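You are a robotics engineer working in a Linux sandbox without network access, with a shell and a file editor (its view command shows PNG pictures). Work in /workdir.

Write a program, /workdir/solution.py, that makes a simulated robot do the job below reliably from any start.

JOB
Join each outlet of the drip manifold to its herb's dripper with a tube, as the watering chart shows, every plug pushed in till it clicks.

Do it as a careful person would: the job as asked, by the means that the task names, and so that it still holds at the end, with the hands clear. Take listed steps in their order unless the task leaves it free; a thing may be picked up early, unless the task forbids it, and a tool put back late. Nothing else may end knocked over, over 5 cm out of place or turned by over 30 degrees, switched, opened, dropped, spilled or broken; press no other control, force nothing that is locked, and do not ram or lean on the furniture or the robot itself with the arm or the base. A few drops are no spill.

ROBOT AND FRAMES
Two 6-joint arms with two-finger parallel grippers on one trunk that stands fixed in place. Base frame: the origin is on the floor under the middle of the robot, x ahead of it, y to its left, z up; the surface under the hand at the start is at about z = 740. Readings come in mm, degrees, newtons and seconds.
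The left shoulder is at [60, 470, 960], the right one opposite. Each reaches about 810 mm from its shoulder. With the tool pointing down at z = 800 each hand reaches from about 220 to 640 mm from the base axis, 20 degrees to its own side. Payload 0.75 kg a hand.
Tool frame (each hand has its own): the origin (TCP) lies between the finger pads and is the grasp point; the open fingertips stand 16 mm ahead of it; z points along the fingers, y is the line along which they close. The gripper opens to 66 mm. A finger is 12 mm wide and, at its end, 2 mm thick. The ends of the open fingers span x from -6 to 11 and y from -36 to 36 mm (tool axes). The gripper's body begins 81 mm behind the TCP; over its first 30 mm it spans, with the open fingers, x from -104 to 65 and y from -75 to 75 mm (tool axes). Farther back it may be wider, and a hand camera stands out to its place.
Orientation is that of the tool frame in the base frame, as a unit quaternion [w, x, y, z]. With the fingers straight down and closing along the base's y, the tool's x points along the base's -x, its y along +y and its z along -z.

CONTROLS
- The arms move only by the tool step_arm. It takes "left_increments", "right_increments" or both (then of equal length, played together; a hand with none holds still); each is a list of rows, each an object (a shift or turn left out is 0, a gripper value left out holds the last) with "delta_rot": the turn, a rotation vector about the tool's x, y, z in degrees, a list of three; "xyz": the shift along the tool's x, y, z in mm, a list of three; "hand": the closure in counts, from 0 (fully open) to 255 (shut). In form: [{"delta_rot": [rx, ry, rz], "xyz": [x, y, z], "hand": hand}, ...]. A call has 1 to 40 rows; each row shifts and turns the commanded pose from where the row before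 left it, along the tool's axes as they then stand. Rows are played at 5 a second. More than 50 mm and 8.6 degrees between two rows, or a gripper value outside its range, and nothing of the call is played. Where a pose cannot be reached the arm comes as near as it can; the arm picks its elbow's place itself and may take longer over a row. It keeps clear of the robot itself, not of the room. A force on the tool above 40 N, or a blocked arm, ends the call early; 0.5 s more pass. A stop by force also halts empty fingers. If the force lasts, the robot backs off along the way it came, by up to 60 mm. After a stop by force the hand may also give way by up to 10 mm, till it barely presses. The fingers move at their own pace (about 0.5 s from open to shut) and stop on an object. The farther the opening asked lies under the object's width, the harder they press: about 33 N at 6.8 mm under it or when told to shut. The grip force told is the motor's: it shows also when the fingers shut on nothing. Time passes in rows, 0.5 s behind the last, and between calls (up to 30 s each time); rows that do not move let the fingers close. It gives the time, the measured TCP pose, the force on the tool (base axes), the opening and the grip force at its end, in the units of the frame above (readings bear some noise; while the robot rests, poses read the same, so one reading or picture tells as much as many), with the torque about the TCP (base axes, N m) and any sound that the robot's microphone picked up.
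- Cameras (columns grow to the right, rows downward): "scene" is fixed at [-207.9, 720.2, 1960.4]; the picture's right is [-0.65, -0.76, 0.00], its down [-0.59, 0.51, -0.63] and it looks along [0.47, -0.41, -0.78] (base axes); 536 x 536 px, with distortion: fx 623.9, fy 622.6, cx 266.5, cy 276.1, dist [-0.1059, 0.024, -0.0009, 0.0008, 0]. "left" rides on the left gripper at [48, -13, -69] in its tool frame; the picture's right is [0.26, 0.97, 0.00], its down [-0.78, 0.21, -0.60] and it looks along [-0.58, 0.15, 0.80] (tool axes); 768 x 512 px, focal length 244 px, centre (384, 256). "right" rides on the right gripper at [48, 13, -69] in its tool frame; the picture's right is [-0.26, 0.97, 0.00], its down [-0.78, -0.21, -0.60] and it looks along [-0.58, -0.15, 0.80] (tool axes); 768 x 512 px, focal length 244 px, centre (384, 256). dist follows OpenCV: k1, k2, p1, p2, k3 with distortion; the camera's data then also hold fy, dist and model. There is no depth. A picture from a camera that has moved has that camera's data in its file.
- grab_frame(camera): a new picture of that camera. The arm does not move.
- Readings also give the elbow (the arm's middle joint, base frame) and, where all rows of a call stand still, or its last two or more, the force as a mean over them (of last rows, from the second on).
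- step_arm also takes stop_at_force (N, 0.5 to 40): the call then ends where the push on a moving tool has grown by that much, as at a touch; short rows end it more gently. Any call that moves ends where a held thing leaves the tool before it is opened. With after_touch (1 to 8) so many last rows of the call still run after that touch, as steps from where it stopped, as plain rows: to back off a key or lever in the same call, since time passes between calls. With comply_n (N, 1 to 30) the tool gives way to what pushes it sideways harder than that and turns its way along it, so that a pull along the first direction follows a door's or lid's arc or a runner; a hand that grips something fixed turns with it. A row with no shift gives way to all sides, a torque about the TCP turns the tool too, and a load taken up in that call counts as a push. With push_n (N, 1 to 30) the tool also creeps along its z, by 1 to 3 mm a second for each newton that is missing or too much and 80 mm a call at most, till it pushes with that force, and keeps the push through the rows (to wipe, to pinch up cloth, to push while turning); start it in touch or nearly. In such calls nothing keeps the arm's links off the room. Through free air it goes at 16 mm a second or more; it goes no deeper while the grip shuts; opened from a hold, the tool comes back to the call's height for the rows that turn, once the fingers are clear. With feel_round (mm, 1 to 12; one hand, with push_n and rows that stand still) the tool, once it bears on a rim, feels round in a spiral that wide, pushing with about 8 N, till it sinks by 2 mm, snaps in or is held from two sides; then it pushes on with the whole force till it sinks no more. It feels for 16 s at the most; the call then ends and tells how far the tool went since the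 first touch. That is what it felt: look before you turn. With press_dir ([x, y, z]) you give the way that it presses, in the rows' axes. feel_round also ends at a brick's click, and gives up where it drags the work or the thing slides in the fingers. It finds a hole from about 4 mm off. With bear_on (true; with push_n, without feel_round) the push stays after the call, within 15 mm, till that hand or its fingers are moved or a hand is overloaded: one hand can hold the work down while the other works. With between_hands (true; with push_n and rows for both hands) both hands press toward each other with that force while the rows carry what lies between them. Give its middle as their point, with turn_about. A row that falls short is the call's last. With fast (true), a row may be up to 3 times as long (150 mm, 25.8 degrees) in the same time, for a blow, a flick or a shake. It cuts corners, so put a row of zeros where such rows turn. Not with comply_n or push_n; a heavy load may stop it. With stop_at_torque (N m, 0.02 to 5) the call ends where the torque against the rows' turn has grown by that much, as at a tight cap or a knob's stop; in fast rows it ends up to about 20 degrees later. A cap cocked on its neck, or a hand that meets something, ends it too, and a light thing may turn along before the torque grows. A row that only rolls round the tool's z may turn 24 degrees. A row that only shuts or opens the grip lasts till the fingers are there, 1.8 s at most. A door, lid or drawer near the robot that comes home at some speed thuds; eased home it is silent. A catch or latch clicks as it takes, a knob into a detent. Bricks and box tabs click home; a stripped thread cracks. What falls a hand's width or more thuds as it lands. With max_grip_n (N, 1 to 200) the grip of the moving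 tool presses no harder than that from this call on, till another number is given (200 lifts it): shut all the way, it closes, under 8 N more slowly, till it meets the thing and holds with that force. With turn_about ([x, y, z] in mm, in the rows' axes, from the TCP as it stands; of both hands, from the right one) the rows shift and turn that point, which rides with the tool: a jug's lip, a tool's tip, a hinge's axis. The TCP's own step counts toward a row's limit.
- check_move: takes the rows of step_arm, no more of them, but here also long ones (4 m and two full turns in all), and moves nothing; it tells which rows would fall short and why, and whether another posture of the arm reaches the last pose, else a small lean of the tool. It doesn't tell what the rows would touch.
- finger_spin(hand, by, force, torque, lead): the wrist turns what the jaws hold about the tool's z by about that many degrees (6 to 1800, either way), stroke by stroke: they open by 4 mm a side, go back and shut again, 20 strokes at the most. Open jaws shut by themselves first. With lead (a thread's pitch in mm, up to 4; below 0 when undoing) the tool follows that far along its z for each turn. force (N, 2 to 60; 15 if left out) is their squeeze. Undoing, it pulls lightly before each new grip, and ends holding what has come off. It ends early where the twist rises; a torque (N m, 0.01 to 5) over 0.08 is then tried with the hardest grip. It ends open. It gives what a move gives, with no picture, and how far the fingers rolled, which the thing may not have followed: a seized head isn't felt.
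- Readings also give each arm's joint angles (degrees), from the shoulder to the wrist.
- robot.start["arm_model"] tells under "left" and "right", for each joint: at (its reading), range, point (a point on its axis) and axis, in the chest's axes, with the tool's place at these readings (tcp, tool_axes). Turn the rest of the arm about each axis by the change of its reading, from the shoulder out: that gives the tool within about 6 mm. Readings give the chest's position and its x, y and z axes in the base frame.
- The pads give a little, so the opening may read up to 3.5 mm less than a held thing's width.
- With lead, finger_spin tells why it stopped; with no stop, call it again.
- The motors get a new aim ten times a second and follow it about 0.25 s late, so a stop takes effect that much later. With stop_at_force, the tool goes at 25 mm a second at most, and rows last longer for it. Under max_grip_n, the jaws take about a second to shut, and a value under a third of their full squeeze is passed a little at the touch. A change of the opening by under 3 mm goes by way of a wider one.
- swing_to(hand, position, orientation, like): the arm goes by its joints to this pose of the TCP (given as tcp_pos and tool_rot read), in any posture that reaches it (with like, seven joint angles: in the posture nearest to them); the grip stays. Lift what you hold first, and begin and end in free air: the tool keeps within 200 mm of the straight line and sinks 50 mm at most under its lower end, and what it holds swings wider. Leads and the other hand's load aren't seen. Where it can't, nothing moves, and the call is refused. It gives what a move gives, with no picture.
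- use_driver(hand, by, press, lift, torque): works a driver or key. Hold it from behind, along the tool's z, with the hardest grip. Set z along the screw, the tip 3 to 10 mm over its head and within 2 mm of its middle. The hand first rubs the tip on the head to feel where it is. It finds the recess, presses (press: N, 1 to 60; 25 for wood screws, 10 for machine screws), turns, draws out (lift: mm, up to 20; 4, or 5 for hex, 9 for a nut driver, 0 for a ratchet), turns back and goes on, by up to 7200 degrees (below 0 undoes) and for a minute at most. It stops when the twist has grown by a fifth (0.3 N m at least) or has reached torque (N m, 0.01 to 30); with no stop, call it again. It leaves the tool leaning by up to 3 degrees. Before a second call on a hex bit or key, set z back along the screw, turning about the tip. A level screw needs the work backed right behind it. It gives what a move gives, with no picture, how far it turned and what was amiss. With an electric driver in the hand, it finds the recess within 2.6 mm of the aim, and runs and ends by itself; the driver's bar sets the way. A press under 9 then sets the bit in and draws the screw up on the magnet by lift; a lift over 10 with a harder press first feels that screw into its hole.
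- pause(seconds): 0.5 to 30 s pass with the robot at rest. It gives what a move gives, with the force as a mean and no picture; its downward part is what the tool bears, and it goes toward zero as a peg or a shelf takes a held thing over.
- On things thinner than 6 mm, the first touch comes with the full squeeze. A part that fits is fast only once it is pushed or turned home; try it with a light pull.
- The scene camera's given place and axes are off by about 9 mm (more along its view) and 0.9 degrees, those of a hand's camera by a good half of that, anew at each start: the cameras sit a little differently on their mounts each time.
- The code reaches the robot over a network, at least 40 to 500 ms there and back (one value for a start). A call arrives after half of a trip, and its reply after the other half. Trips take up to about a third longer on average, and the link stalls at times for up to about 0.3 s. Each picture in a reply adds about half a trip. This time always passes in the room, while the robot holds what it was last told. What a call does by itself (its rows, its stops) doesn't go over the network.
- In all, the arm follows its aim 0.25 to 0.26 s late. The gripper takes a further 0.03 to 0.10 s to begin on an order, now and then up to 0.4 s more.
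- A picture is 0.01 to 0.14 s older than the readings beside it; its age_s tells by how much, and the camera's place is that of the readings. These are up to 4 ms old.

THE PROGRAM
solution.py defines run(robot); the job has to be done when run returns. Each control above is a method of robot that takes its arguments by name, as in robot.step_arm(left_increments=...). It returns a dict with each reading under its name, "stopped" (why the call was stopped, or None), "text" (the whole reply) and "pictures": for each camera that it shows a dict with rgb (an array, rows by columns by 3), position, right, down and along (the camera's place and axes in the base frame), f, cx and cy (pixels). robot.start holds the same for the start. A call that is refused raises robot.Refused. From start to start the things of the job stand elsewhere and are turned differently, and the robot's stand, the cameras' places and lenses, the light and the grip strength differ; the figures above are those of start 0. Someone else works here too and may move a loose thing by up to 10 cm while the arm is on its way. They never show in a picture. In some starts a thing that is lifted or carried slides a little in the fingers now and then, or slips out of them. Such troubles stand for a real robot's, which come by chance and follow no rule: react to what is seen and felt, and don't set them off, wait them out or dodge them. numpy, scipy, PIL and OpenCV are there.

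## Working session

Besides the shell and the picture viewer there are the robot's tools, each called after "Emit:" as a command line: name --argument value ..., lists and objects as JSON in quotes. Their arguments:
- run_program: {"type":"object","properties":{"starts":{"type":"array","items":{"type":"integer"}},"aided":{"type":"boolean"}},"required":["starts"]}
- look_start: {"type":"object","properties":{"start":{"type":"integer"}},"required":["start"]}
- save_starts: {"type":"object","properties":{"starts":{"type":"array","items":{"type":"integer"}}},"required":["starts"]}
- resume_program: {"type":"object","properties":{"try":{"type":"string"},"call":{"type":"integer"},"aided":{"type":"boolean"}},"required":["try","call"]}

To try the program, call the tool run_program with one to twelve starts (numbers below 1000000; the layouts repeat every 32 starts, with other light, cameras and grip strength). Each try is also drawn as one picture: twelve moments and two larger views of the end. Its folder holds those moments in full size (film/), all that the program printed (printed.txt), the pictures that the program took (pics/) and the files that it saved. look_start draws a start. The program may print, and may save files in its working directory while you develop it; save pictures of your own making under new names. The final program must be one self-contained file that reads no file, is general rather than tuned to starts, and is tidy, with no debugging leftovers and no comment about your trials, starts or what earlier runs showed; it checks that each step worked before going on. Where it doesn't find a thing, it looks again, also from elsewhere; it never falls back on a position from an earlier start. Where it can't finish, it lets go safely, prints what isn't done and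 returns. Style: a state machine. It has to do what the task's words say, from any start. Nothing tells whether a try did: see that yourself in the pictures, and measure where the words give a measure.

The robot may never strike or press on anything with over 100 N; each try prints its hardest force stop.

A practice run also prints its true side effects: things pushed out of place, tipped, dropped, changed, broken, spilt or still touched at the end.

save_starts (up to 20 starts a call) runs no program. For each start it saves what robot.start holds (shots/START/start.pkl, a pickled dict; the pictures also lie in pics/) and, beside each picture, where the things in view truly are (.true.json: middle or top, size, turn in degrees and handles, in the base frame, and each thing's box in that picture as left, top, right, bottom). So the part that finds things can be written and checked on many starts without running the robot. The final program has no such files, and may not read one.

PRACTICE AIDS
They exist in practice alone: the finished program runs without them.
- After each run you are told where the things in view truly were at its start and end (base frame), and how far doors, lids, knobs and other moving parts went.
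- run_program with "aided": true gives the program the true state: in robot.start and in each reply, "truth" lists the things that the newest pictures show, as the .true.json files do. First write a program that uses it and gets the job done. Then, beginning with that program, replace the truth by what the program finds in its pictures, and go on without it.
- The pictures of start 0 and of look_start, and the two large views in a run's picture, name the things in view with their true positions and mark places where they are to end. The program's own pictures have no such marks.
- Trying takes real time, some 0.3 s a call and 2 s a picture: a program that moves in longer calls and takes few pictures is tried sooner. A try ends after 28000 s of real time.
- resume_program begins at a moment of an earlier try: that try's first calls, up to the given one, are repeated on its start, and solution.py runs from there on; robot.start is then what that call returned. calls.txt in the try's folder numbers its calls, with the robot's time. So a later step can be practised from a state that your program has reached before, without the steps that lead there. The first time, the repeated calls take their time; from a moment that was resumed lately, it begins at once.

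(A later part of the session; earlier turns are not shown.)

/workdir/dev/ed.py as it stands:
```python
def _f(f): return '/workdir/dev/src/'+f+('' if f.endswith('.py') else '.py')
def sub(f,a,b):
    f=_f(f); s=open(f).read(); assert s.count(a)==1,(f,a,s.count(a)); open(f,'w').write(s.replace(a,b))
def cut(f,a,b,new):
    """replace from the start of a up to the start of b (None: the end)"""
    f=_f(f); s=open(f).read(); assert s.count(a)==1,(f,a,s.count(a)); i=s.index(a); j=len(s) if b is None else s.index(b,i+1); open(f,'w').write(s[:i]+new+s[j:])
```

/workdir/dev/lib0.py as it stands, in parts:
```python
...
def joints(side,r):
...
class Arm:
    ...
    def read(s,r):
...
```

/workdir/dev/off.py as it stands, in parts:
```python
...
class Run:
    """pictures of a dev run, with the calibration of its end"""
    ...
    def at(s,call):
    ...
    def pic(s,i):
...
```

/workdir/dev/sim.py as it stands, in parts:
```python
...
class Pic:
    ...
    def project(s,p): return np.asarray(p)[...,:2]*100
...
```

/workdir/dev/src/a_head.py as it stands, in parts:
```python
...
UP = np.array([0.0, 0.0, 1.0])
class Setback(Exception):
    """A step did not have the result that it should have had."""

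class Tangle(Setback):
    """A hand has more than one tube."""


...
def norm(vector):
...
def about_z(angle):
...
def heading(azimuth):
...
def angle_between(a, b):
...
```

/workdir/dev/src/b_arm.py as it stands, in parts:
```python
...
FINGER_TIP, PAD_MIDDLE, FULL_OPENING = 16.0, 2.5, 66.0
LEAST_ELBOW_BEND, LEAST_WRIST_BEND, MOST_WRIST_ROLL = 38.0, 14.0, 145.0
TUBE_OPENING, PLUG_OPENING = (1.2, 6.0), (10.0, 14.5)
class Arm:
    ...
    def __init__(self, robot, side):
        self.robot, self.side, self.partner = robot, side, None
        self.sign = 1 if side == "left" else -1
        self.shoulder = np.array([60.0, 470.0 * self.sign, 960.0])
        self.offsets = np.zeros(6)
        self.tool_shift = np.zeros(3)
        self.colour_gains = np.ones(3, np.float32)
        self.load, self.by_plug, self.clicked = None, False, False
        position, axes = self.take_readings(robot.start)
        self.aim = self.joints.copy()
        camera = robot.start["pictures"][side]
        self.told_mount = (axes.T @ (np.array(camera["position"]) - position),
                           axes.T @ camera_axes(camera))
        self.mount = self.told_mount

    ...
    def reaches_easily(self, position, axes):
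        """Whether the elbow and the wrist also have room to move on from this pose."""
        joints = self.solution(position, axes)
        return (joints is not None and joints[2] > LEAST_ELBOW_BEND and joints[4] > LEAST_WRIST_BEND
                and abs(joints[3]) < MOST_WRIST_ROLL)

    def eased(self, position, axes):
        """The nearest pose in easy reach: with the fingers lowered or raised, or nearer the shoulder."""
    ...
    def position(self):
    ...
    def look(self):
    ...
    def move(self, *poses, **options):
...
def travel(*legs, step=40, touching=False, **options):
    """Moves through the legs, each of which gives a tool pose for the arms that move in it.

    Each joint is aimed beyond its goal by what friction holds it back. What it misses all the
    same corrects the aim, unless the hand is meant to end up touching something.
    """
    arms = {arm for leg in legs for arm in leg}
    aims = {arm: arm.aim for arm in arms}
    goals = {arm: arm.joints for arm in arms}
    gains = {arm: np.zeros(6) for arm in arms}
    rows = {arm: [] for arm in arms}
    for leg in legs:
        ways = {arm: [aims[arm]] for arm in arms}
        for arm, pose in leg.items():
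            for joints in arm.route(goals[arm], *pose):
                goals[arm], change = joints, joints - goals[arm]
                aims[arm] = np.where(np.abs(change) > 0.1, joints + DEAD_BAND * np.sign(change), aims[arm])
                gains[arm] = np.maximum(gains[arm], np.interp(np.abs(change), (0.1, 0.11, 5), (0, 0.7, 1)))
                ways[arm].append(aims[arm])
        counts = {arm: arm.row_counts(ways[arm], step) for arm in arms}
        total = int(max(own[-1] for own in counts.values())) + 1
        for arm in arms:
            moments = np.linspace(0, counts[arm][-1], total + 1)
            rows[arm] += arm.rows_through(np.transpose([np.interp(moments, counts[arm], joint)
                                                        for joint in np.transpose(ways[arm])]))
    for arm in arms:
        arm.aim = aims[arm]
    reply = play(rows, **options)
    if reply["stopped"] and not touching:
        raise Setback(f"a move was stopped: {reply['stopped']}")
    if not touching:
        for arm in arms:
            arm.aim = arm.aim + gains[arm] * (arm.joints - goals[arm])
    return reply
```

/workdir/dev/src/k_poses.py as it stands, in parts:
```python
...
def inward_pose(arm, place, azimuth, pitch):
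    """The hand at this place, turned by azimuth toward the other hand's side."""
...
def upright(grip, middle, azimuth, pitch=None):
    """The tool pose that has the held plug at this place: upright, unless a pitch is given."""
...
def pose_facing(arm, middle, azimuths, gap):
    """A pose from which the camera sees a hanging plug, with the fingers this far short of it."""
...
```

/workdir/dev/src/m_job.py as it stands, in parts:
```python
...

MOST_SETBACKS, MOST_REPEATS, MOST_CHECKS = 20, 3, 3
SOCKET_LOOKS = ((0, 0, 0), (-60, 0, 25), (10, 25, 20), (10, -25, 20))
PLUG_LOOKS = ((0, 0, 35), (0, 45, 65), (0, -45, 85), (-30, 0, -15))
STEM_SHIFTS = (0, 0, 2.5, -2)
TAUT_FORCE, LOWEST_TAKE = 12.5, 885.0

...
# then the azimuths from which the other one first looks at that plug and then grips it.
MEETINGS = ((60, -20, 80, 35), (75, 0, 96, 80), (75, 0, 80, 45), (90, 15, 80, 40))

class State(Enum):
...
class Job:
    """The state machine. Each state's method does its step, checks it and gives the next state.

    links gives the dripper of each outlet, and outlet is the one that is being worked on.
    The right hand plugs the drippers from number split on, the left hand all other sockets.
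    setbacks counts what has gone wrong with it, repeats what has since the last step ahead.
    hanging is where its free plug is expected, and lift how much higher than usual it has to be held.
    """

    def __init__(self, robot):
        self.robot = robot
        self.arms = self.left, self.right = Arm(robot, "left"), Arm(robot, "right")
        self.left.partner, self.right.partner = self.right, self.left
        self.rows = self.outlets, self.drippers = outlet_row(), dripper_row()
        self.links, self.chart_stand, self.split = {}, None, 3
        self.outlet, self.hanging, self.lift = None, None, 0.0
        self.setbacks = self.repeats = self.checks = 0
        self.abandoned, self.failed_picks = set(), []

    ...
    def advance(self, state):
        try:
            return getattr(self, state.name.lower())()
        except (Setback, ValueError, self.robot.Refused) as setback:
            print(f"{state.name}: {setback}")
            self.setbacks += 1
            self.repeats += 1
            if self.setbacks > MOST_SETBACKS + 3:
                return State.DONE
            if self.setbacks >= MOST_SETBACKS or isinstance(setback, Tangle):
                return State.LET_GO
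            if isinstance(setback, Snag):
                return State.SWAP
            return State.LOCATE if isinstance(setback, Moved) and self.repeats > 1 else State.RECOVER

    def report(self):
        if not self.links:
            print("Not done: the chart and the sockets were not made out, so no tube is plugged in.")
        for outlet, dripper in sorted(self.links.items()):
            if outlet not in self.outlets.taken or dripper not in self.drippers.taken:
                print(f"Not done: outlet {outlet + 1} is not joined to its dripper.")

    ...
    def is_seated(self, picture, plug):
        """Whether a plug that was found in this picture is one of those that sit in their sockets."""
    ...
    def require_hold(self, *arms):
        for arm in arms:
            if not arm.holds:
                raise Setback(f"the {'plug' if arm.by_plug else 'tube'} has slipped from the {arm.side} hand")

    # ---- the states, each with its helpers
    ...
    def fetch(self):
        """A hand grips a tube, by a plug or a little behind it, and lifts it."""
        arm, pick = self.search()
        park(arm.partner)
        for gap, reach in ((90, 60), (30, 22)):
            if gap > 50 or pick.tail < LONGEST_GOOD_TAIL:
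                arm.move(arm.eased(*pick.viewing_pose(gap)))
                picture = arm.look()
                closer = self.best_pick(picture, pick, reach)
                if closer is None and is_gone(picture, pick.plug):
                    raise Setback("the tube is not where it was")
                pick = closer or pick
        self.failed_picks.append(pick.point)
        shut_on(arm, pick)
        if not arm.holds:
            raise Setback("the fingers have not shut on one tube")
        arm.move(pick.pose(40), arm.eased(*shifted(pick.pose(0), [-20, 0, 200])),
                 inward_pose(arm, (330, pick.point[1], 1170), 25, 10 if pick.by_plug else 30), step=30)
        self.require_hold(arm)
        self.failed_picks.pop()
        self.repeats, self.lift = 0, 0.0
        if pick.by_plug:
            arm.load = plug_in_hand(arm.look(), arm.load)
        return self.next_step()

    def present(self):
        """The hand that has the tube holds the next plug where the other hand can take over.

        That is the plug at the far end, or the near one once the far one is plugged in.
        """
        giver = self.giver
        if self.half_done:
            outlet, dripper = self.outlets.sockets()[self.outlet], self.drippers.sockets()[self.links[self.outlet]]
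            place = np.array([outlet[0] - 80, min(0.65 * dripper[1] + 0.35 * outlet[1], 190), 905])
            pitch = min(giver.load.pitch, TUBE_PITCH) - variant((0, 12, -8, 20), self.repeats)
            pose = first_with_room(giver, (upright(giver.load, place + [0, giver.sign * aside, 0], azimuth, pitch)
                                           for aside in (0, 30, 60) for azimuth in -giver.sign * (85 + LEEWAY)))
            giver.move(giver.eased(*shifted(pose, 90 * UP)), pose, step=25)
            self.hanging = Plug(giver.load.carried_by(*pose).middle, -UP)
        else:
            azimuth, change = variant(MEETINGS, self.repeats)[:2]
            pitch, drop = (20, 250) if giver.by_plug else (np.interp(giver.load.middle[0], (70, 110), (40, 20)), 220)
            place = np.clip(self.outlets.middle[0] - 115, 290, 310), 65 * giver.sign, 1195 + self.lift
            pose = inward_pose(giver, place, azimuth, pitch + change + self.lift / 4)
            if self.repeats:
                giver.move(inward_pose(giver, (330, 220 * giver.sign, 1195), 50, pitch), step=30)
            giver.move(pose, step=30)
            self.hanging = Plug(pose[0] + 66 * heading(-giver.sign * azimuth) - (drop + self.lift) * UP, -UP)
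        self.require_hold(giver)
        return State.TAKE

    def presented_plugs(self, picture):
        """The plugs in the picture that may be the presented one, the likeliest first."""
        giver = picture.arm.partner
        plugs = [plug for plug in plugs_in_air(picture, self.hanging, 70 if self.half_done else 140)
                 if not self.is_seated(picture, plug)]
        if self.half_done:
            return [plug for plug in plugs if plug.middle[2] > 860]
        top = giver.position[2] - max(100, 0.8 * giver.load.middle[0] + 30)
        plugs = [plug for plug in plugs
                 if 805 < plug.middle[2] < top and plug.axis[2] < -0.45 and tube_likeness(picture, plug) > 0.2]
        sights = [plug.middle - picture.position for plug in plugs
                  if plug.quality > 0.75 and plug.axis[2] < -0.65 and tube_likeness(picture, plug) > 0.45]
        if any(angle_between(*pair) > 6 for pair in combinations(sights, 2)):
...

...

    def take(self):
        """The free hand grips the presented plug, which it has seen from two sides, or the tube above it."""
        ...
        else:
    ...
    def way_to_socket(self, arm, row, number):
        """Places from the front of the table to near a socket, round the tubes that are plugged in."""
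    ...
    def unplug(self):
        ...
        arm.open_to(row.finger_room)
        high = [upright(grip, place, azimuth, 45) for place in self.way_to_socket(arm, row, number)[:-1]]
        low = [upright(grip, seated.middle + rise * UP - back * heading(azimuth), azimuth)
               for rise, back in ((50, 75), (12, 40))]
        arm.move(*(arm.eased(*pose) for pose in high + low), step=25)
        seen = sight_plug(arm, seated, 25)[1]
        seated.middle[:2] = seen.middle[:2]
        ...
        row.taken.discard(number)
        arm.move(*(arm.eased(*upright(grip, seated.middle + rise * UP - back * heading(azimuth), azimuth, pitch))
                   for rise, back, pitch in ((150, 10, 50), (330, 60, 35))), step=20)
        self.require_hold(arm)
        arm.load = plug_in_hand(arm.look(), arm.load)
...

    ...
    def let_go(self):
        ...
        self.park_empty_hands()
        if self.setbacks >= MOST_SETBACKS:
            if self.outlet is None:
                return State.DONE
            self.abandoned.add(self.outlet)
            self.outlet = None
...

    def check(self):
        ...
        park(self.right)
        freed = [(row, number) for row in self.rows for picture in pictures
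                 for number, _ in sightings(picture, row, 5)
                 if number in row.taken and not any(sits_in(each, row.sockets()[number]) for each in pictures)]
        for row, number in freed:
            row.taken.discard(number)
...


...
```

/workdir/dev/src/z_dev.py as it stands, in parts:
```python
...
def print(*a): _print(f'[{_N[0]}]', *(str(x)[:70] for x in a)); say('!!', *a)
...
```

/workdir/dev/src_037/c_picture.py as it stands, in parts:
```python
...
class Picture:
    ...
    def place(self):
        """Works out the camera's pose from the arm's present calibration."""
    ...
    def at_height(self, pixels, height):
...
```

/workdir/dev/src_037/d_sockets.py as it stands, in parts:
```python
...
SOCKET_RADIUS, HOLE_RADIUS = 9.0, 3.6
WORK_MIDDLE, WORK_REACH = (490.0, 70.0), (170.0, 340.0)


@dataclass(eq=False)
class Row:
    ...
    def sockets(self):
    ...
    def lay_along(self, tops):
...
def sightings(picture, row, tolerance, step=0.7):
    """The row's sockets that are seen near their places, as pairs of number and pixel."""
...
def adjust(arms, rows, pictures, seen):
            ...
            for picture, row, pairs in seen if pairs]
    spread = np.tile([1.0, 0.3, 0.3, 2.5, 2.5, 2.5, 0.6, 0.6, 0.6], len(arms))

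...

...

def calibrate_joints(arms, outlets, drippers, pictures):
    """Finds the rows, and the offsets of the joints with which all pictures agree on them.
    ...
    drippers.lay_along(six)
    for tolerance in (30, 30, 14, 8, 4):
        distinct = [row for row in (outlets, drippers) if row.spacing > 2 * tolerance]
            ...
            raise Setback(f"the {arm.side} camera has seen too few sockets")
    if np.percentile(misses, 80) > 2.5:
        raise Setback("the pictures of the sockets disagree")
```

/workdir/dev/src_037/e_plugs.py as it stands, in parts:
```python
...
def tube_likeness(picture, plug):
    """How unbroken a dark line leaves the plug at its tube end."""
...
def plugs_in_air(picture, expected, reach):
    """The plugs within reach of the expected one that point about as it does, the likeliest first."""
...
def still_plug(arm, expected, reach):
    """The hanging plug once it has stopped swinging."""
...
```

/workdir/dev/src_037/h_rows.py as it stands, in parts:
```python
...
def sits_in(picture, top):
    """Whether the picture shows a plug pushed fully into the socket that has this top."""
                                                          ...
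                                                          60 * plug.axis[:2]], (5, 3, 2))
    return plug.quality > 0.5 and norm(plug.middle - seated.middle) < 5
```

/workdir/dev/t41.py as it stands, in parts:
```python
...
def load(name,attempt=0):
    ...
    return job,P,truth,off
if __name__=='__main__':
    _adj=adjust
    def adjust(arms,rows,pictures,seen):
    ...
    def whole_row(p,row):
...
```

```bash
cd /workdir/dev; python t41.py 038_start31 0 | sed 's/array//g;s/np.float64//g' | cut -c1-260;  python t41.py 035_start27 0 | sed 's/array//g;s/np.float64//g' | cut -c1-260; cat > t42.py <<'E'
exec(open('t41.py').read().split("if __name__")[0])
for d in sorted(glob.glob('/workdir/runs/03[578]_*'))[int(sys.argv[1])::2]:
    name=os.path.basename(d)
    try: job,P,truth,off=load(name)
    except Exception as e: print(name,e); continue
    out=[]
    for row in job.rows:
        s=''
        for p in P:
            p.place(); six=whole_row([p],row)
            if six is None: s+='.'; continue
            px=p.project(six); keep=p.arm.offsets; p.arm.offsets=off[job.arms.index(p.arm)]; p.place()
            err=np.linalg.norm(p.at_height(px,row.height)-row.sockets(),axis=1).max(); p.arm.offsets=keep; p.place()
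            s+='+' if err<12 else 'X'
        out.append(s[:5]+' '+s[5:])
    print(name,*out,sep='   ')
E
(python t42.py 0 > s0.txt & python t42.py 1 > s1.txt; wait); cat s0.txt s1.txt | sort
```

```text
[(([486.5, 105.2]), (-95.8631875784717)), (([588.2, 122.6]), (-87.18438469613083))] [([ 1. , -0.6,  0.1, -3.9,  0.1,  0. ]), ([-1.3,  0.1,  0. ,  1.6,  3.4, -2.4])] ['r', 'r', 'r', 'r', 'r', 'l', 'l', 'l', 'l', 'l']
row outlet 1 left [516.  199.7 487.4  30.6] [35.5 34.8 34.3 33.7 33.2]
row outlet 1 left [514.  193.2 482.9  22.9] [35.9 35.3 34.6 33.9 33.4]
adj [(8, 'o', '012345'), (9, 'o', '012345')] 
    0.21 [([-0. , -0.2, -0.2, -3.7,  0.3,  0. ]), ([-0., -0.,  0.,  0.,  0., -0.])] [(([482.4,  99.2]), -97)]
row dripper 10 right [579.5 293.3 588.9 -63.2] [71.9 70.6 72.  71.2 70.9]
adj [(8, 'o', '012345'), (9, 'o', '012345'), (2, 'd', '45'), (4, 'd', '1234'), (5, 'd', '0'), (6, 'd', '0'), (7, 'd', '0123'), (8, 'd', '234'), (9, 'd', '012345')] 
    0.32 [([-0.5, -0.2, -0.2, -3.8,  0.1, -0.2]), ([ 1.3,  2. ,  0.2, -4.4, -2.3,  3.8])] [(([478.9,  92.9]), -97), (([581.2, 108.3]), -88)]
adj [(8, 'o', '012345'), (9, 'o', '012345'), (2, 'd', '45'), (4, 'd', '1234'), (5, 'd', '0'), (6, 'd', '0'), (7, 'd', '0123'), (8, 'd', '234'), (9, 'd', '012345')] 
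    0.32 [([-0.5, -0.3, -0.2, -3.8,  0.1, -0.2]), ([ 1.3,  2. ,  0.2, -4.4, -2.3,  3.8])] [(([478.7,  92.8]), -97), (([581. , 108.2]), -89)]
adj [(2, 'd', '45'), (3, 'o', '4'), (4, 'd', '1234'), (5, 'd', '0'), (6, 'o', '012345'), (6, 'd', '0'), (7, 'o', '01234'), (7, 'd', '0123'), (8, 'o', '012345'), (8, 'd', '234'), (9, 'o', '012345'), (9, 'd', '012345')] 
    0.44 [([-0.4, -0.5,  0.1, -3.9,  0.2, -0.1]), ([ 1.6,  1.9,  0.4, -4.7, -2. ,  4.2])] [(([477.4,  93.6]), -97), (([579.4, 108.7]), -88)]
adj [(2, 'd', '5'), (4, 'd', '1234'), (5, 'd', '0'), (6, 'o', '012345'), (6, 'd', '05'), (7, 'o', '01234'), (7, 'd', '0123'), (8, 'o', '012345'), (8, 'd', '234'), (9, 'o', '012345'), (9, 'd', '012345')] 
    0.37 [([-0.5, -0.5,  0. , -4. ,  0.2, -0.1]), ([ 1.4,  2.3,  0.2, -4.8, -2.2,  4.3])] [(([477.2,  92.3]), -97), (([579.4, 107.8]), -88)]
adj [(2, 'd', '5'), (4, 'd', '234'), (5, 'd', '0'), (6, 'o', '012345'), (6, 'd', '05'), (7, 'o', '01234'), (7, 'd', '0123'), (8, 'o', '012345'), (8, 'd', '234'), (9, 'o', '012345'), (9, 'd', '012345')] 
    0.36 [([-0.2, -0.5,  0. , -4. ,  0.2, -0.1]), ([ 1.6,  2.2,  0.3, -5. , -2.5,  4.1])] [(([479.4,  94.8]), -97), (([581.5, 110.8]), -88)]
[(([462.4, 172.3]), (-86.68900977846546)), (([570.2, 166.3]), (-83.82120985125256))] [([-0.5, -0. ,  0.1,  0.1, -0.2, -1.1]), ([-0.5,  0.2,  0.1, -0.5,  2.4,  0.2])] ['r', 'r', 'r', 'r', 'r', 'l', 'l', 'l', 'l', 'l']
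row outlet 1 left [455.2 259.3 463.1  89. ] [34.  34.3 33.9 34.3 34. ]
row outlet 1 left [460.5 258.6 468.7  89.2] [33.8 33.9 34.  34.  34. ]
row outlet 1 left [462.1 262.7 470.4  91.7] [34.3 34.4 34.2 34.2 34.1]
adj [(6, 'o', '012345'), (8, 'o', '012345'), (9, 'o', '012345')] 
    0.2 [([ 0. , -0. ,  0.1,  0.3, -0.2, -1.4]), ([-0., -0.,  0., -0., -0., -0.])] [(([464.7, 175.1]), -86)]
row dripper 10 right [548.9 348.8 589.5   9.3] [71.5 71.6 71.8 53.5 73.7]
adj [(6, 'o', '012345'), (8, 'o', '012345'), (9, 'o', '012345'), (2, 'd', '5'), (3, 'd', '4'), (4, 'd', '2345'), (5, 'd', '0'), (6, 'd', '012345'), (7, 'd', '01234'), (8, 'd', '0134'), (9, 'd', '012345')] 
    0.39 [([-0.4,  0. ,  0. ,  0.2, -0.2, -1.2]), ([-0.5,  0.2,  0.1, -0.5,  2.4,  0.1])] [(([462.8, 172.7]), -87), (([570.1, 166.6]), -84)]
adj [(6, 'o', '012345'), (8, 'o', '012345'), (9, 'o', '012345'), (2, 'd', '45'), (3, 'd', '234'), (4, 'd', '12345'), (5, 'd', '0'), (6, 'd', '01234'), (7, 'd', '01234'), (8, 'd', '0134'), (9, 'd', '012345')] 
    0.37 [([-0.5,  0. ,  0. ,  0.2, -0.2, -1.1]), ([-0.5,  0.2,  0.1, -0.5,  2.4,  0.1])] [(([462.7, 172.5]), -87), (([570. , 166.4]), -84)]
adj [(2, 'd', '45'), (3, 'o', '45'), (3, 'd', '234'), (4, 'd', '12345'), (5, 'd', '0'), (6, 'o', '012345'), (6, 'd', '01234'), (7, 'o', '1234'), (7, 'd', '01234'), (8, 'o', '012345'), (8, 'd', '0134'), (9, 'o', '012345'), (9, 'd', '012345')] 
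    0.35 [([-0.5,  0. ,  0. ,  0.2, -0.2, -1.1]), ([-0.5,  0.2,  0.1, -0.5,  2.5,  0.2])] [(([462.3, 172.6]), -87), (([569.9, 166.3]), -84)]
adj [(2, 'd', '45'), (3, 'o', '45'), (3, 'd', '234'), (4, 'd', '12345'), (5, 'd', '0'), (6, 'o', '012345'), (6, 'd', '01234'), (7, 'o', '1234'), (7, 'd', '01234'), (8, 'o', '012345'), (8, 'd', '0134'), (9, 'o', '012345'), (9, 'd', '012345')] 
    0.37 [([-0.5,  0. ,  0. ,  0.2, -0.2, -1.1]), ([-0.5,  0.2,  0.1, -0.5,  2.5,  0.2])] [(([462.2, 172.6]), -87), (([569.9, 166.3]), -84)]
adj [(2, 'd', '45'), (3, 'o', '45'), (3, 'd', '234'), (4, 'd', '12345'), (5, 'd', '0'), (6, 'o', '012345'), (6, 'd', '01234'), (7, 'o', '1234'), (7, 'd', '0123'), (8, 'o', '012345'), (8, 'd', '0134'), (9, 'o', '012345'), (9, 'd', '012345')] 
    0.36 [([-0.5,  0. ,  0. ,  0.2, -0.2, -1.1]), ([-0.5,  0.2,  0.1, -0.5,  2.4,  0.2])] [(([462.3, 172.6]), -87), (([570. , 166.3]), -84)]
035_start0   ...+. ...+.   ...++ .....
035_start1   ...+. ...+.   ....+ ....+
035_start13   ..++. +..+.   ....+ ..+.+
035_start15   ...+. +..+.   ....+ ....+
035_start17   ..... .++++   ....+ .+..+
035_start20   +..+. ..++.   ....+ ....+
035_start23   +..+. ...+.   ....+ ....+
035_start24   +.++. +.++.   ...+. ..+.+
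035_start25   +.... ...+.   ..... ....+
035_start26   +.+.. ...+.   ..... ....+
035_start27   ..... .+.++   ..... .+..+
035_start4   ...+. ..++.   ....+ ....+
037_start1   ...+. ...+.   ....+ ....+
037_start10   +..+. +..+.   ....+ ....+
037_start11   +..+. +.++.   ....+ ....+
037_start12   ...+. ...+.   ....+ ....+
037_start14   ...+. ...+.   ...++ ....+
037_start23   +..+. ...+.   ....+ ....+
037_start3   +..+. +.++.   ....+ ....+
037_start4   ...+. ..++.   ....+ ....+
037_start6   ...+. +..+.   ....+ ....+
037_start7   ...+. ..++.   ..... ...++
037_start8   ...+. ...+.   ....+ ....+
037_start9   .+.+. ...+.   ..... .....
038_start29   ...+. +.++.   ...+. ....+
038_start30   +..+. ...+.   ....+ .....
038_start31   ..... ...++   ..... ....+
038_start33   ...+. ...+.   ....+ ....+
038_start34   ...+. ..++.   ....+ ....+
038_start35   ..++. +.++.   ....+ ....+
038_start37   +..+. ...+.   ....+ ....+
038_start38   +..+. +..+.   ....+ ....+
038_start39   ...+. ..++.   ..... ...++
038_start43   ...+. ..++.   ..... ....+
038_start46   ...+. ...+.   ....+ ....+
038_start55   ...+. ...+.   ....+ ....+Traceback (most recent call last):
  File "/workdir/dev/t41.py", line 20, in <module>
    calibrate_joints(job.arms,*job.rows,P)
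    ~~~~~~~~~~~~~~~~^^^^^^^^^^^^^^^^^^^^^^
  File "/workdir/dev/src/d_sockets.py", line 175, in calibrate_joints
    raise Setback(f"the {arm.side} camera has seen too few sockets")
Setback: the right camera has seen too few sockets
Traceback (most recent call last):
  File "/workdir/dev/t41.py", line 20, in <module>
    calibrate_joints(job.arms,*job.rows,P)
    ~~~~~~~~~~~~~~~~^^^^^^^^^^^^^^^^^^^^^^
  File "/workdir/dev/src/d_sockets.py", line 175, in calibrate_joints
    raise Setback(f"the {arm.side} camera has seen too few sockets")
Setback: the right camera has seen too few sockets
```

```bash
cd /workdir/dev; cat > t43.py <<'E'
exec(open('off.py').read())
import re
D=[]
for d in sum((sorted(glob.glob(f'/workdir/runs/{r}_*')) for r in sys.argv[1].split(',')),[]):
    name=os.path.basename(d); R=Run(name); t=open(d+'/out.txt').read()
    for m in re.finditer(r'== TAKE call (\d+).*?\n(.*?)\n(?===)',t,re.S):
        if name=='037_start3' and int(m[1])>560: continue
        job=R.at(int(m[1]))
        if not job.half_done: continue
        pics=re.findall(r'PIC (\d+)',m[2])
        if not pics: continue
        p=R.pic(int(pics[0]))
        T=[np.array(x['centre']) for x in p.truth if 850<x['centre'][2]]
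        C=[(any(angle_between(c.middle-p.position,x-p.position)<2.5 for x in T),c.quality,tube_likeness(p,c),c.axis[2],norm(c.middle-job.hanging.middle),*c.middle) for c in plugs_in_air(p,job.hanging,70) if c.middle[2]>860 and not job.is_seated(p,c)]
        D.append((name,pics[0],C,[x['tilt'] for x in p.truth if 850<x['centre'][2]]))
print(len(D))
print(np.percentile([next(c for c in C if c[0])[1:] for _,_,C,_ in D if any(c[0] for c in C)],[0,3,10,50,90,100],axis=0))
print(np.percentile([t[0] for *_,t in D if t],[10,50,90,97,100]))
for n,i,C,t in D:
    if not C or not all(c[0] for c in C): print(n,i,t,*[np.array(c[:5]) for c in C])
E
(python t43.py 035,037 > s0.txt & python t43.py 036,038 > s1.txt; wait); cat s0.txt s1.txt
```

```text
40
[[  0.47   0.51  -1.     2.85 315.34 -74.68 896.97]
 [  0.54   0.61  -1.     4.28 320.08 -13.65 897.67]
 [  0.76   0.66  -1.     5.   321.98  34.58 899.3 ]
 [  0.83   0.71  -0.99   7.65 343.76 147.94 908.59]
 [  0.9    0.79  -0.87  28.66 393.98 191.59 912.3 ]
 [  0.92   0.82  -0.71  35.02 419.2  215.14 919.44]]
[ 6.  12.  31.5 37.  37. ]
037_start1 110 [] [ 0.    0.78  0.7  -1.    4.79] [ 0.    0.78  0.68 -1.    5.  ] [ 0.    0.75  0.7  -1.    4.79]
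037_start1 138 [37] [ 1.    0.83  0.51 -0.88 33.38] [ 1.    0.83  0.51 -0.88 33.48] [ 0.    0.5   0.14 -0.67 39.62]
037_start10 71 [] [ 0.    0.86  0.77 -0.99  8.82] [ 0.    0.83  0.77 -0.99  8.87] [ 0.    0.83  0.77 -0.99 10.15]
037_start10 115 [12] [ 1.    0.83  0.69 -0.98  8.03] [ 1.    0.81  0.68 -0.98  8.24] [ 1.    0.81  0.68 -0.98  8.48] [ 0.    0.67  0.55 -0.57 35.69]
037_start11 91 [] [ 0.    0.78  0.79 -0.99  6.08] [ 0.    0.72  0.79 -1.    5.97] [ 0.    0.69  0.78 -1.    6.38] [ 0.    0.44  0.46 -0.72 44.77]
037_start11 110 [11] [ 1.    0.89  0.71 -0.99  6.57] [ 1.    0.89  0.71 -0.99  6.78] [ 1.    0.83  0.72 -0.99  6.44] [ 0.    0.5   0.53 -0.63 41.83]
037_start12 102 []
037_start14 105 [6] [ 1.    0.81  0.71 -1.    6.64] [ 1.    0.81  0.71 -1.    6.82] [ 1.    0.78  0.71 -1.    6.9 ] [ 0.    0.67  0.46 -0.68 38.98]
037_start14 126 [] [ 0.    0.81  0.76 -1.   10.87] [ 0.    0.5   0.17 -0.72 39.72]
037_start23 141 [] [ 0.    0.83  0.68 -1.    8.97] [ 0.    0.81  0.68 -1.    9.27] [ 0.    0.44  0.63 -0.97 11.65]
037_start3 114 [] [ 0.    0.86  0.75 -0.99  6.08] [ 0.    0.86  0.75 -0.99  6.09] [ 0.    0.86  0.75 -0.99  6.11] [ 0.    0.56  0.51 -0.6  39.06]
037_start4 77 [] [ 0.    0.81  0.7  -1.    7.62] [ 0.    0.78  0.69 -1.    8.89] [ 0.    0.75  0.69 -1.    7.49]
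037_start6 89 [] [ 0.    0.89  0.8  -0.97 16.11] [ 0.    0.89  0.81 -0.98 16.27]
037_start7 126 [] [ 0.    0.44  0.69 -0.98 10.34]
037_start8 72 [] [ 0.    0.75  0.79 -0.99  9.85] [ 0.    0.72  0.8  -0.97 10.59] [ 0.    0.67  0.8  -0.98 10.8 ] [ 0.    0.5   0.48 -0.76 48.09]
037_start9 99 [] [ 0.    0.92  0.69 -0.99  7.09] [ 0.    0.92  0.69 -0.99  7.1 ] [ 0.    0.92  0.69 -1.    7.2 ]
37
[[  0.5    0.52  -1.     1.52 313.81 112.02 894.11]
 [  0.5    0.63  -1.     3.33 316.7  113.53 896.71]
 [  0.75   0.68  -1.     6.01 320.03 125.51 902.58]
 [  0.83   0.73  -0.99   9.01 357.43 158.93 909.54]
 [  0.91   0.78  -0.86  31.51 398.42 195.54 914.55]
 [  0.97   0.81  -0.73  45.07 412.92 215.72 923.7 ]]
[ 4.   11.   43.   46.56 48.  ]
038_start29 105 [] [ 0.    0.92  0.73 -1.    8.78] [ 0.    0.86  0.74 -1.    8.48] [ 0.    0.83  0.74 -1.    9.06]
038_start29 125 [12] [ 1.    0.83  0.73 -0.99  8.5 ] [ 1.    0.81  0.73 -0.99  8.56] [ 1.    0.75  0.73 -0.99  8.27] [ 0.    0.53  0.06 -0.4  44.7 ]
038_start30 151 [] [ 0.    0.83  0.79 -1.    1.73] [ 0.    0.81  0.78 -1.    1.4 ] [ 0.    0.78  0.78 -1.    2.19]
038_start31 70 [] [ 0.    0.83  0.75 -1.    6.42] [ 0.    0.81  0.75 -1.    6.6 ] [ 0.    0.81  0.76 -1.    6.88]
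038_start31 92 [11] [ 1.    0.83  0.67 -1.    6.16] [ 1.    0.81  0.67 -1.    6.08] [ 1.    0.78  0.66 -1.    5.91] [ 0.    0.56  0.45 -0.69 41.77]
038_start31 116 [8] [ 1.    0.86  0.69 -0.99  8.65] [ 1.    0.86  0.69 -0.99  8.74] [ 0.    0.61  0.44 -0.65 39.56]
038_start33 124 [] [ 0.    0.81  0.73 -0.99  7.96] [ 0.    0.78  0.73 -0.99  8.02] [ 0.    0.78  0.72 -0.99  8.24] [ 0.    0.69  0.45 -0.52 34.92]
038_start34 73 [] [ 0.    0.81  0.83 -0.93 16.88] [ 0.    0.61  0.84 -0.82 12.87]
038_start35 73 [10] [ 1.    0.92  0.7  -0.99  9.84] [ 1.    0.92  0.69 -0.99 10.16] [ 1.    0.92  0.69 -0.99 10.17] [ 0.    0.56  0.44 -0.62 42.67]
038_start35 93 [] [ 0.    0.89  0.74 -0.99  7.37] [ 0.    0.89  0.74 -0.99  7.71] [ 0.    0.86  0.74 -0.99  7.31]
038_start37 73 [] [ 0.    0.92  0.7  -0.99  7.95] [ 0.    0.89  0.69 -0.99  8.06] [ 0.    0.89  0.7  -0.99  8.27]
038_start37 93 [12] [ 1.    0.83  0.69 -1.    7.51] [ 1.    0.83  0.69 -1.    7.52] [ 1.    0.81  0.69 -1.    7.56] [ 0.    0.47  0.37 -0.47 50.22]
038_start38 85 [] [ 0.    0.86  0.74 -0.99  9.73] [ 0.    0.86  0.74 -0.99 11.22] [ 0.    0.83  0.74 -0.99 10.73]
038_start39 116 []
038_start43 93 [] [ 0.    0.81  0.8  -1.    4.55] [ 0.    0.81  0.8  -1.    4.71] [ 0.    0.75  0.8  -1.    4.42]
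038_start43 112 [5] [ 1.    0.86  0.75 -1.   10.98] [ 1.    0.81  0.75 -1.   10.59] [ 1.    0.81  0.75 -1.   10.62] [ 0.    0.58  0.49 -0.66 40.18]
038_start43 147 [46] [ 0.    0.56  0.47 -0.69 40.9 ] [ 0.    0.47  0.17 -0.71 34.09] [ 1.    0.5   0.78 -0.81 45.07] [ 1.    0.5   0.8  -0.74 45.96]
038_start43 150 [48] [ 0.    0.5   0.5  -0.61 31.8 ] [ 1.    0.5   0.75 -0.9  38.38] [ 0.    0.47  0.18 -0.7  33.5 ] [ 1.    0.47  0.73 -0.91 38.5 ]
038_start46 125 [] [ 0.    0.81  0.78 -0.99 10.63] [ 0.    0.78  0.78 -0.99 10.67] [ 0.    0.47  0.25 -0.47 48.72]
038_start55 117 [] [ 0.    0.94  0.72 -0.99  8.13] [ 0.    0.92  0.72 -0.99  8.58] [ 0.    0.92  0.72 -0.99  8.91]
```

```bash
cd /workdir/dev; cat > e14.py <<'E'
exec(open('ed.py').read())
sub('a_head','''class Tangle(Setback):''','''class Blocked(Setback):
    """An arm has met something on its way."""


class Tangle(Setback):''')
sub('b_arm','''LEAST_ELBOW_BEND, LEAST_WRIST_BEND, MOST_WRIST_ROLL = 38.0, 14.0, 145.0''','''LEAST_ELBOW_BEND, LEAST_WRIST_BEND, MOST_WRIST_ROLL, MOST_HAND_ROLL = 38.0, 14.0, 145.0, 170.0''')
sub('b_arm','''        """Whether the elbow and the wrist also have room to move on from this pose."""''','''        """Whether the elbow and the wrist have room to move on from this pose, and the hand is not wound round."""''')
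sub('b_arm','''and abs(joints[3]) < MOST_WRIST_ROLL)''','''and abs(joints[3]) < MOST_WRIST_ROLL and abs(joints[3] + joints[5]) < MOST_HAND_ROLL)''')
sub('b_arm','''        self.load, self.by_plug, self.clicked = None, False, False
''','''        self.load, self.by_plug, self.clicked = None, False, False
        self.stops = 0
''')
sub('b_arm','''    same corrects the aim, unless the hand is meant to end up touching something.
''','''    same corrects the aim, unless the hand is meant to end up touching something.
    An arm that has once been blocked goes slowly from then on.
''')
sub('b_arm','''        total = int(max(own[-1] for own in counts.values())) + 1
''','''        total = int(max(counts[arm][-1] * (2.5 if arm.stops else 1) for arm in arms)) + 1
''')
sub('b_arm','''        raise Setback(f"a move was stopped: {reply['stopped']}")
''','''        for arm in arms:
            arm.stops += 1
        raise Setback(f"a move was stopped: {reply['stopped']}")
''')
sub('a_head','''class Blocked(Setback):
    """An arm has met something on its way."""


''','')
sub('m_job','MOST_SETBACKS, MOST_REPEATS, MOST_CHECKS = 20, 3, 3','MOST_SETBACKS, MOST_REPEATS, MOST_STOPS, MOST_CHECKS = 20, 3, 4, 3')
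sub('m_job','TAUT_FORCE, LOWEST_TAKE = 12.5, 885.0','TAUT_FORCE, LOWEST_TAKE, NEAREST_TAKE = 12.5, 885.0, 50.0')
sub('m_job','((60, -20, 80, 35), (75, 0, 96, 80), (75, 0, 80, 45), (90, 15, 80, 40))','((60, -20, 80, 35), (75, 0, 80, 45), (75, 0, 90, 75), (90, 15, 80, 40))')
sub('m_job','''    hanging is where its free plug is expected, and lift how much higher than usual it has to be held.''','''    hanging is where its free plug is expected, and hoist how far from the usual place it has to be held.''')
sub('m_job','self.outlet, self.hanging, self.lift = None, None, 0.0','self.outlet, self.hanging, self.hoist = None, None, np.zeros(3)')
cut('m_job','''            self.setbacks += 1
''','    def report(self)','''            return self.answer_to(setback)

    def answer_to(self, setback):
        """The state that deals with a setback. After too many, the tube is laid down and left."""
        self.setbacks += 1
        self.repeats += 1
        if self.setbacks > MOST_SETBACKS + 3 or self.stops > MOST_STOPS:
            return State.DONE
        if self.setbacks >= MOST_SETBACKS or self.stops == MOST_STOPS or isinstance(setback, Tangle):
            return State.LET_GO
        if isinstance(setback, Snag):
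            return State.SWAP
        return State.LOCATE if isinstance(setback, Moved) and self.repeats > 1 else State.RECOVER

    @property
    def stops(self):
        return max(arm.stops for arm in self.arms)

''')
sub('m_job','''        if self.setbacks >= MOST_SETBACKS:
            if self.outlet is None:
                return State.DONE
            self.abandoned''','''        if self.stops >= MOST_STOPS or self.setbacks >= MOST_SETBACKS and self.outlet is None:
            return State.DONE
        if self.setbacks >= MOST_SETBACKS:
            self.abandoned''')
sub('m_job','self.repeats, self.lift = 0, 0.0','self.repeats, self.hoist = 0, np.zeros(3)')
sub('m_job','''            place = np.clip(self.outlets.middle[0] - 115, 290, 310), 65 * giver.sign, 1195 + self.lift
            pose = inward_pose(giver, place, azimuth, pitch + change + self.lift / 4)
''','''            place = np.clip(self.outlets.middle[0] - 115, 290, 310), 65 * giver.sign, 1195
            pose = inward_pose(giver, place + self.hoist, azimuth, pitch + change + self.hoist[2] / 4)
''')
sub('m_job','pose[0] + 66 * heading(-giver.sign * azimuth) - (drop + self.lift) * UP','pose[0] - self.hoist + 66 * heading(-giver.sign * azimuth) - drop * UP')
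cut('m_job','    def presented_plugs(self','    def take(self','''    def presented_plug(self, picture):
        """The plug in the picture that is likeliest to be the presented one, or None."""
        giver, reach = picture.arm.partner, 70 if self.half_done else 140
        top = giver.position[2] - max(100, 0.8 * giver.load.middle[0] + 30)
        low, high = (860, np.inf) if self.half_done else (805, top)
        found = [(plug, tube_likeness(picture, plug)) for plug in plugs_in_air(picture, self.hanging, reach)
                 if low < plug.middle[2] < high and plug.axis[2] < -0.45 and not self.is_seated(picture, plug)]
        sights = [plug.middle - picture.position for plug, tube in found
                  if plug.quality > 0.75 and plug.axis[2] < -0.65 and tube > 0.45]
        if not self.half_done and any(angle_between(*pair) > 6 for pair in combinations(sights, 2)):
            raise Tangle("two tubes hang from the hand")
        rated = [(3 * plug.quality + 2 * tube - norm(plug.middle - self.hanging.middle) / reach, plug)
                 for plug, tube in found if tube > 0.2]
        return max(rated, key=lambda entry: entry[0])[1] if rated else None

    def hanging_plug(self, arm, azimuths):
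        """The presented plug as the free hand finds it."""
        for shift in PLUG_LOOKS:
            arm.move(pose_facing(arm, self.hanging.middle + about_z(azimuths[0]) @ shift, azimuths, 110))
            self.require_hold(arm.partner)
            plug = self.presented_plug(arm.look())
            if plug:
                return plug if self.half_done else self.clear_of_manifold(still_plug(arm, plug, 70))
        raise Setback("no hanging plug is found")

    def clear_of_manifold(self, plug):
        """Passes a hanging plug that can be taken there; any other has to be held higher or farther back."""
        room = (self.outlets.middle - plug.middle[:2]) @ heading(self.outlets.azimuth + 90)[:2]
        change = (room < NEAREST_TAKE) * (room - 75), 0, (plug.middle[2] < LOWEST_TAKE) * 0.6 * (940 - plug.middle[2])
        before, self.hoist = self.hoist, np.clip(self.hoist + change, -40, 80)
        if norm(self.hoist - before) > 8:
            raise Setback("the plug hangs too near the manifold")
        return plug

''')
sub('m_job','''        high = [upright(grip, place, azimuth, 45) for place in self.way_to_socket(arm, row, number)[:-1]]
        low = [upright(grip, seated.middle + rise * UP - back * heading(azimuth), azimuth)
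               for rise, back in ((50, 75), (12, 40))]
        arm.move(*(arm.eased(*pose) for pose in high + low), step=25)
''','''
        def beside(rise, back, pitch=None):
            return arm.eased(*upright(grip, seated.middle + rise * UP - back * heading(azimuth), azimuth, pitch))

        way = self.way_to_socket(arm, row, number)[:-1]
        arm.move(*(arm.eased(*upright(grip, place, azimuth, 45)) for place in way), beside(70, 75, 40), step=25)
        if has_come_free([arm.look()], row, number):
            row.taken.discard(number)
            raise Setback(f"the plug has come out of its {row.name}")
        arm.move(beside(12, 40), step=25)
''')
sub('m_job','''        arm.move(*(arm.eased(*upright(grip, seated.middle + rise * UP - back * heading(azimuth), azimuth, pitch))
                   for rise, back, pitch in ((150, 10, 50), (330, 60, 35))), step=20)
''','''        arm.move(beside(150, 10, 50), beside(330, 60, 35), step=20)
''')
sub('m_job','''        freed = [(row, number) for row in self.rows for picture in pictures
                 for number, _ in sightings(picture, row, 5)
                 if number in row.taken and not any(sits_in(each, row.sockets()[number]) for each in pictures)]
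''','''        freed = [(row, number) for row in self.rows for number in row.taken if has_come_free(pictures, row, number)]
''')
sub('h_rows','''    return plug.quality > 0.5 and norm(plug.middle - seated.middle) < 5
''','''    return plug.quality > 0.5 and norm(plug.middle - seated.middle) < 5


def has_come_free(pictures, row, number):
    """Whether a picture shows the hole of this socket, and none a plug in it."""
    return (any(number in dict(sightings(picture, row, 5)) for picture in pictures)
            and not any(sits_in(picture, row.sockets()[number]) for picture in pictures))
''')
cut('d_sockets','def calibrate_joints(','    for tolerance in (30, 30','''def whole_sightings(pictures, row):
    """Lays the row where single pictures show all of it, and lists what each of these has seen."""
    seen = []
    for picture in pictures:
        picture.place()
        six = whole_row([picture], row)
        if six is not None:
            row.lay_along(six)
            seen.append((picture, row, list(enumerate(picture.project(six)))))
    return seen


def calibrate_joints(arms, outlets, drippers, pictures):
    """Finds the rows, and the offsets of the joints with which all pictures agree on them.

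    Pictures of a whole row come first, since only they tell for sure which socket is which.
    """
    seen = whole_sightings(pictures, outlets)
    if not seen:
        raise Setback("the outlets are not all in sight")
    adjust(arms, [outlets], pictures, seen)
    dripper_views = whole_sightings(pictures, drippers)
    if dripper_views:
        adjust(arms, [outlets, drippers], pictures, seen + dripper_views)
    else:
        six = whole_row(pictures, drippers)
        if six is None:
            raise Setback("the drippers are not all in sight")
        drippers.lay_along(six)
''')
sub('d_sockets','''    if np.percentile(misses, 80) > 2.5:''','''    if np.percentile(misses, 80) > 2.5 or any(norm(arm.offsets / OFFSET_SPREAD) > 6 for arm in arms):''')
sub('d_sockets','''spread = np.tile([1.0, 0.3, 0.3, 2.5, 2.5, 2.5, 0.6, 0.6, 0.6], len(arms))''','''spread = np.tile([*OFFSET_SPREAD, 0.6, 0.6, 0.6], len(arms))''')
sub('d_sockets','''WORK_MIDDLE, WORK_REACH = (490.0, 70.0), (170.0, 340.0)
''','''WORK_MIDDLE, WORK_REACH = (490.0, 70.0), (170.0, 340.0)
OFFSET_SPREAD = np.array([1.0, 0.3, 0.3, 2.5, 2.5, 2.5])
''')
E
python e14.py; cat > t44.py <<'E'
exec(open('t41.py').read().split("if __name__")[0])
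todo=[(os.path.basename(d),0) for d in sorted(glob.glob('/workdir/runs/03[578]_*'))]+[('038_start30',1),('038_start30',2),('038_start31',1),('035_start27',1)]
for name,k in todo[int(sys.argv[1])::2]:
    job,P,truth,off=load(name,k)
    try: calibrate_joints(job.arms,*job.rows,P); r='ok'
    except Setback as e: r=str(e)
    print(name,k,r,[round(norm(x.middle-t[0]),1) for x,t in zip(job.rows,truth)],[round(norm(a.offsets/OFFSET_SPREAD),1) for a in job.arms])
E
(python t44.py 0 > s0.txt & python t44.py 1 > s1.txt; wait); cat s0.txt s1.txt | sort | paste - -; cat moved.py
```

```text
035_start0 0 ok [0.0, 0.0] [2.9, 1.0]	035_start1 0 ok [0.0, 0.0] [1.7, 1.3]
035_start13 0 ok [0.0, 0.0] [0.7, 1.9]	035_start15 0 ok [0.0, 0.0] [1.6, 2.0]
035_start17 0 ok [0.0, 0.0] [2.2, 1.5]	035_start20 0 ok [0.0, 0.0] [2.1, 1.4]
035_start23 0 ok [0.0, 0.0] [1.5, 1.7]	035_start24 0 ok [0.0, 0.0] [1.6, 2.0]
035_start25 0 ok [2.2, 2.3] [2.0, 2.1]	035_start26 0 ok [0.0, 0.0] [2.5, 1.5]
035_start27 0 the right camera has seen too few sockets [0.2, 0.2] [0.7, 1.3]	035_start27 1 ok [1.1, 0.9] [1.0, 1.3]
035_start4 0 ok [0.0, 0.0] [2.8, 1.5]	037_start1 0 ok [0.0, 0.0] [1.7, 1.4]
037_start10 0 ok [0.0, 0.0] [3.3, 1.9]	037_start11 0 ok [0.0, 0.0] [0.9, 0.8]
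037_start12 0 ok [0.0, 0.0] [1.0, 1.4]	037_start14 0 ok [0.0, 0.0] [0.7, 1.7]
037_start23 0 ok [0.0, 0.0] [1.5, 1.8]	037_start3 0 ok [0.0, 0.0] [0.9, 2.6]
037_start4 0 ok [0.0, 0.0] [2.8, 1.3]	037_start6 0 ok [0.0, 0.0] [2.3, 1.5]
037_start7 0 ok [0.0, 0.0] [0.9, 0.8]	037_start8 0 ok [0.0, 0.0] [2.7, 1.2]
037_start9 0 ok [0.1, 0.1] [0.9, 2.1]	038_start29 0 ok [0.0, 0.0] [1.8, 2.4]
038_start30 0 ok [0.9, 1.0] [3.9, 2.1]	038_start30 1 ok [0.3, 0.5] [3.8, 2.1]
038_start30 2 the left camera has seen too few sockets [62.2, 67.1] [14.3, 7.0]	038_start31 0 the right camera has seen too few sockets [12.4, 13.6] [2.3, 7.9]
038_start31 1 ok [0.9, 1.0] [2.3, 2.2]	038_start33 0 ok [0.0, 0.0] [1.4, 1.5]
038_start34 0 ok [0.0, 0.0] [3.3, 2.2]	038_start35 0 ok [0.0, 0.0] [0.9, 2.7]
038_start37 0 ok [0.0, 0.0] [1.9, 2.8]	038_start38 0 ok [0.0, 0.0] [2.4, 1.5]
038_start39 0 ok [0.0, 0.0] [1.7, 0.8]	038_start43 0 ok [0.0, 0.0] [0.5, 0.8]
038_start46 0 ok [0.0, 0.0] [0.4, 1.7]	038_start55 0 ok [0.0, 0.0] [1.5, 1.8]
import pickle,glob,sys,numpy as np
for f in sorted(glob.glob(f'/workdir/runs/{sys.argv[1]}_start*/log.pkl')):
    L,S=pickle.load(open(f,'rb')); known=[]; name=f.split('/')[-2]
    for i,d in enumerate(L):
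        for t in d['truth'] or []:
            if t['name']=='tube plug' and t['centre'][2]<752:
                c=np.array(t['centre']); gap=min([np.linalg.norm(c-k) for k in known],default=0)
                if gap>20 and i>12: print(name,i,d['call'],S[max(k for k in S if k<d['call'])][0],c,round(gap))
                known.append(c)
```

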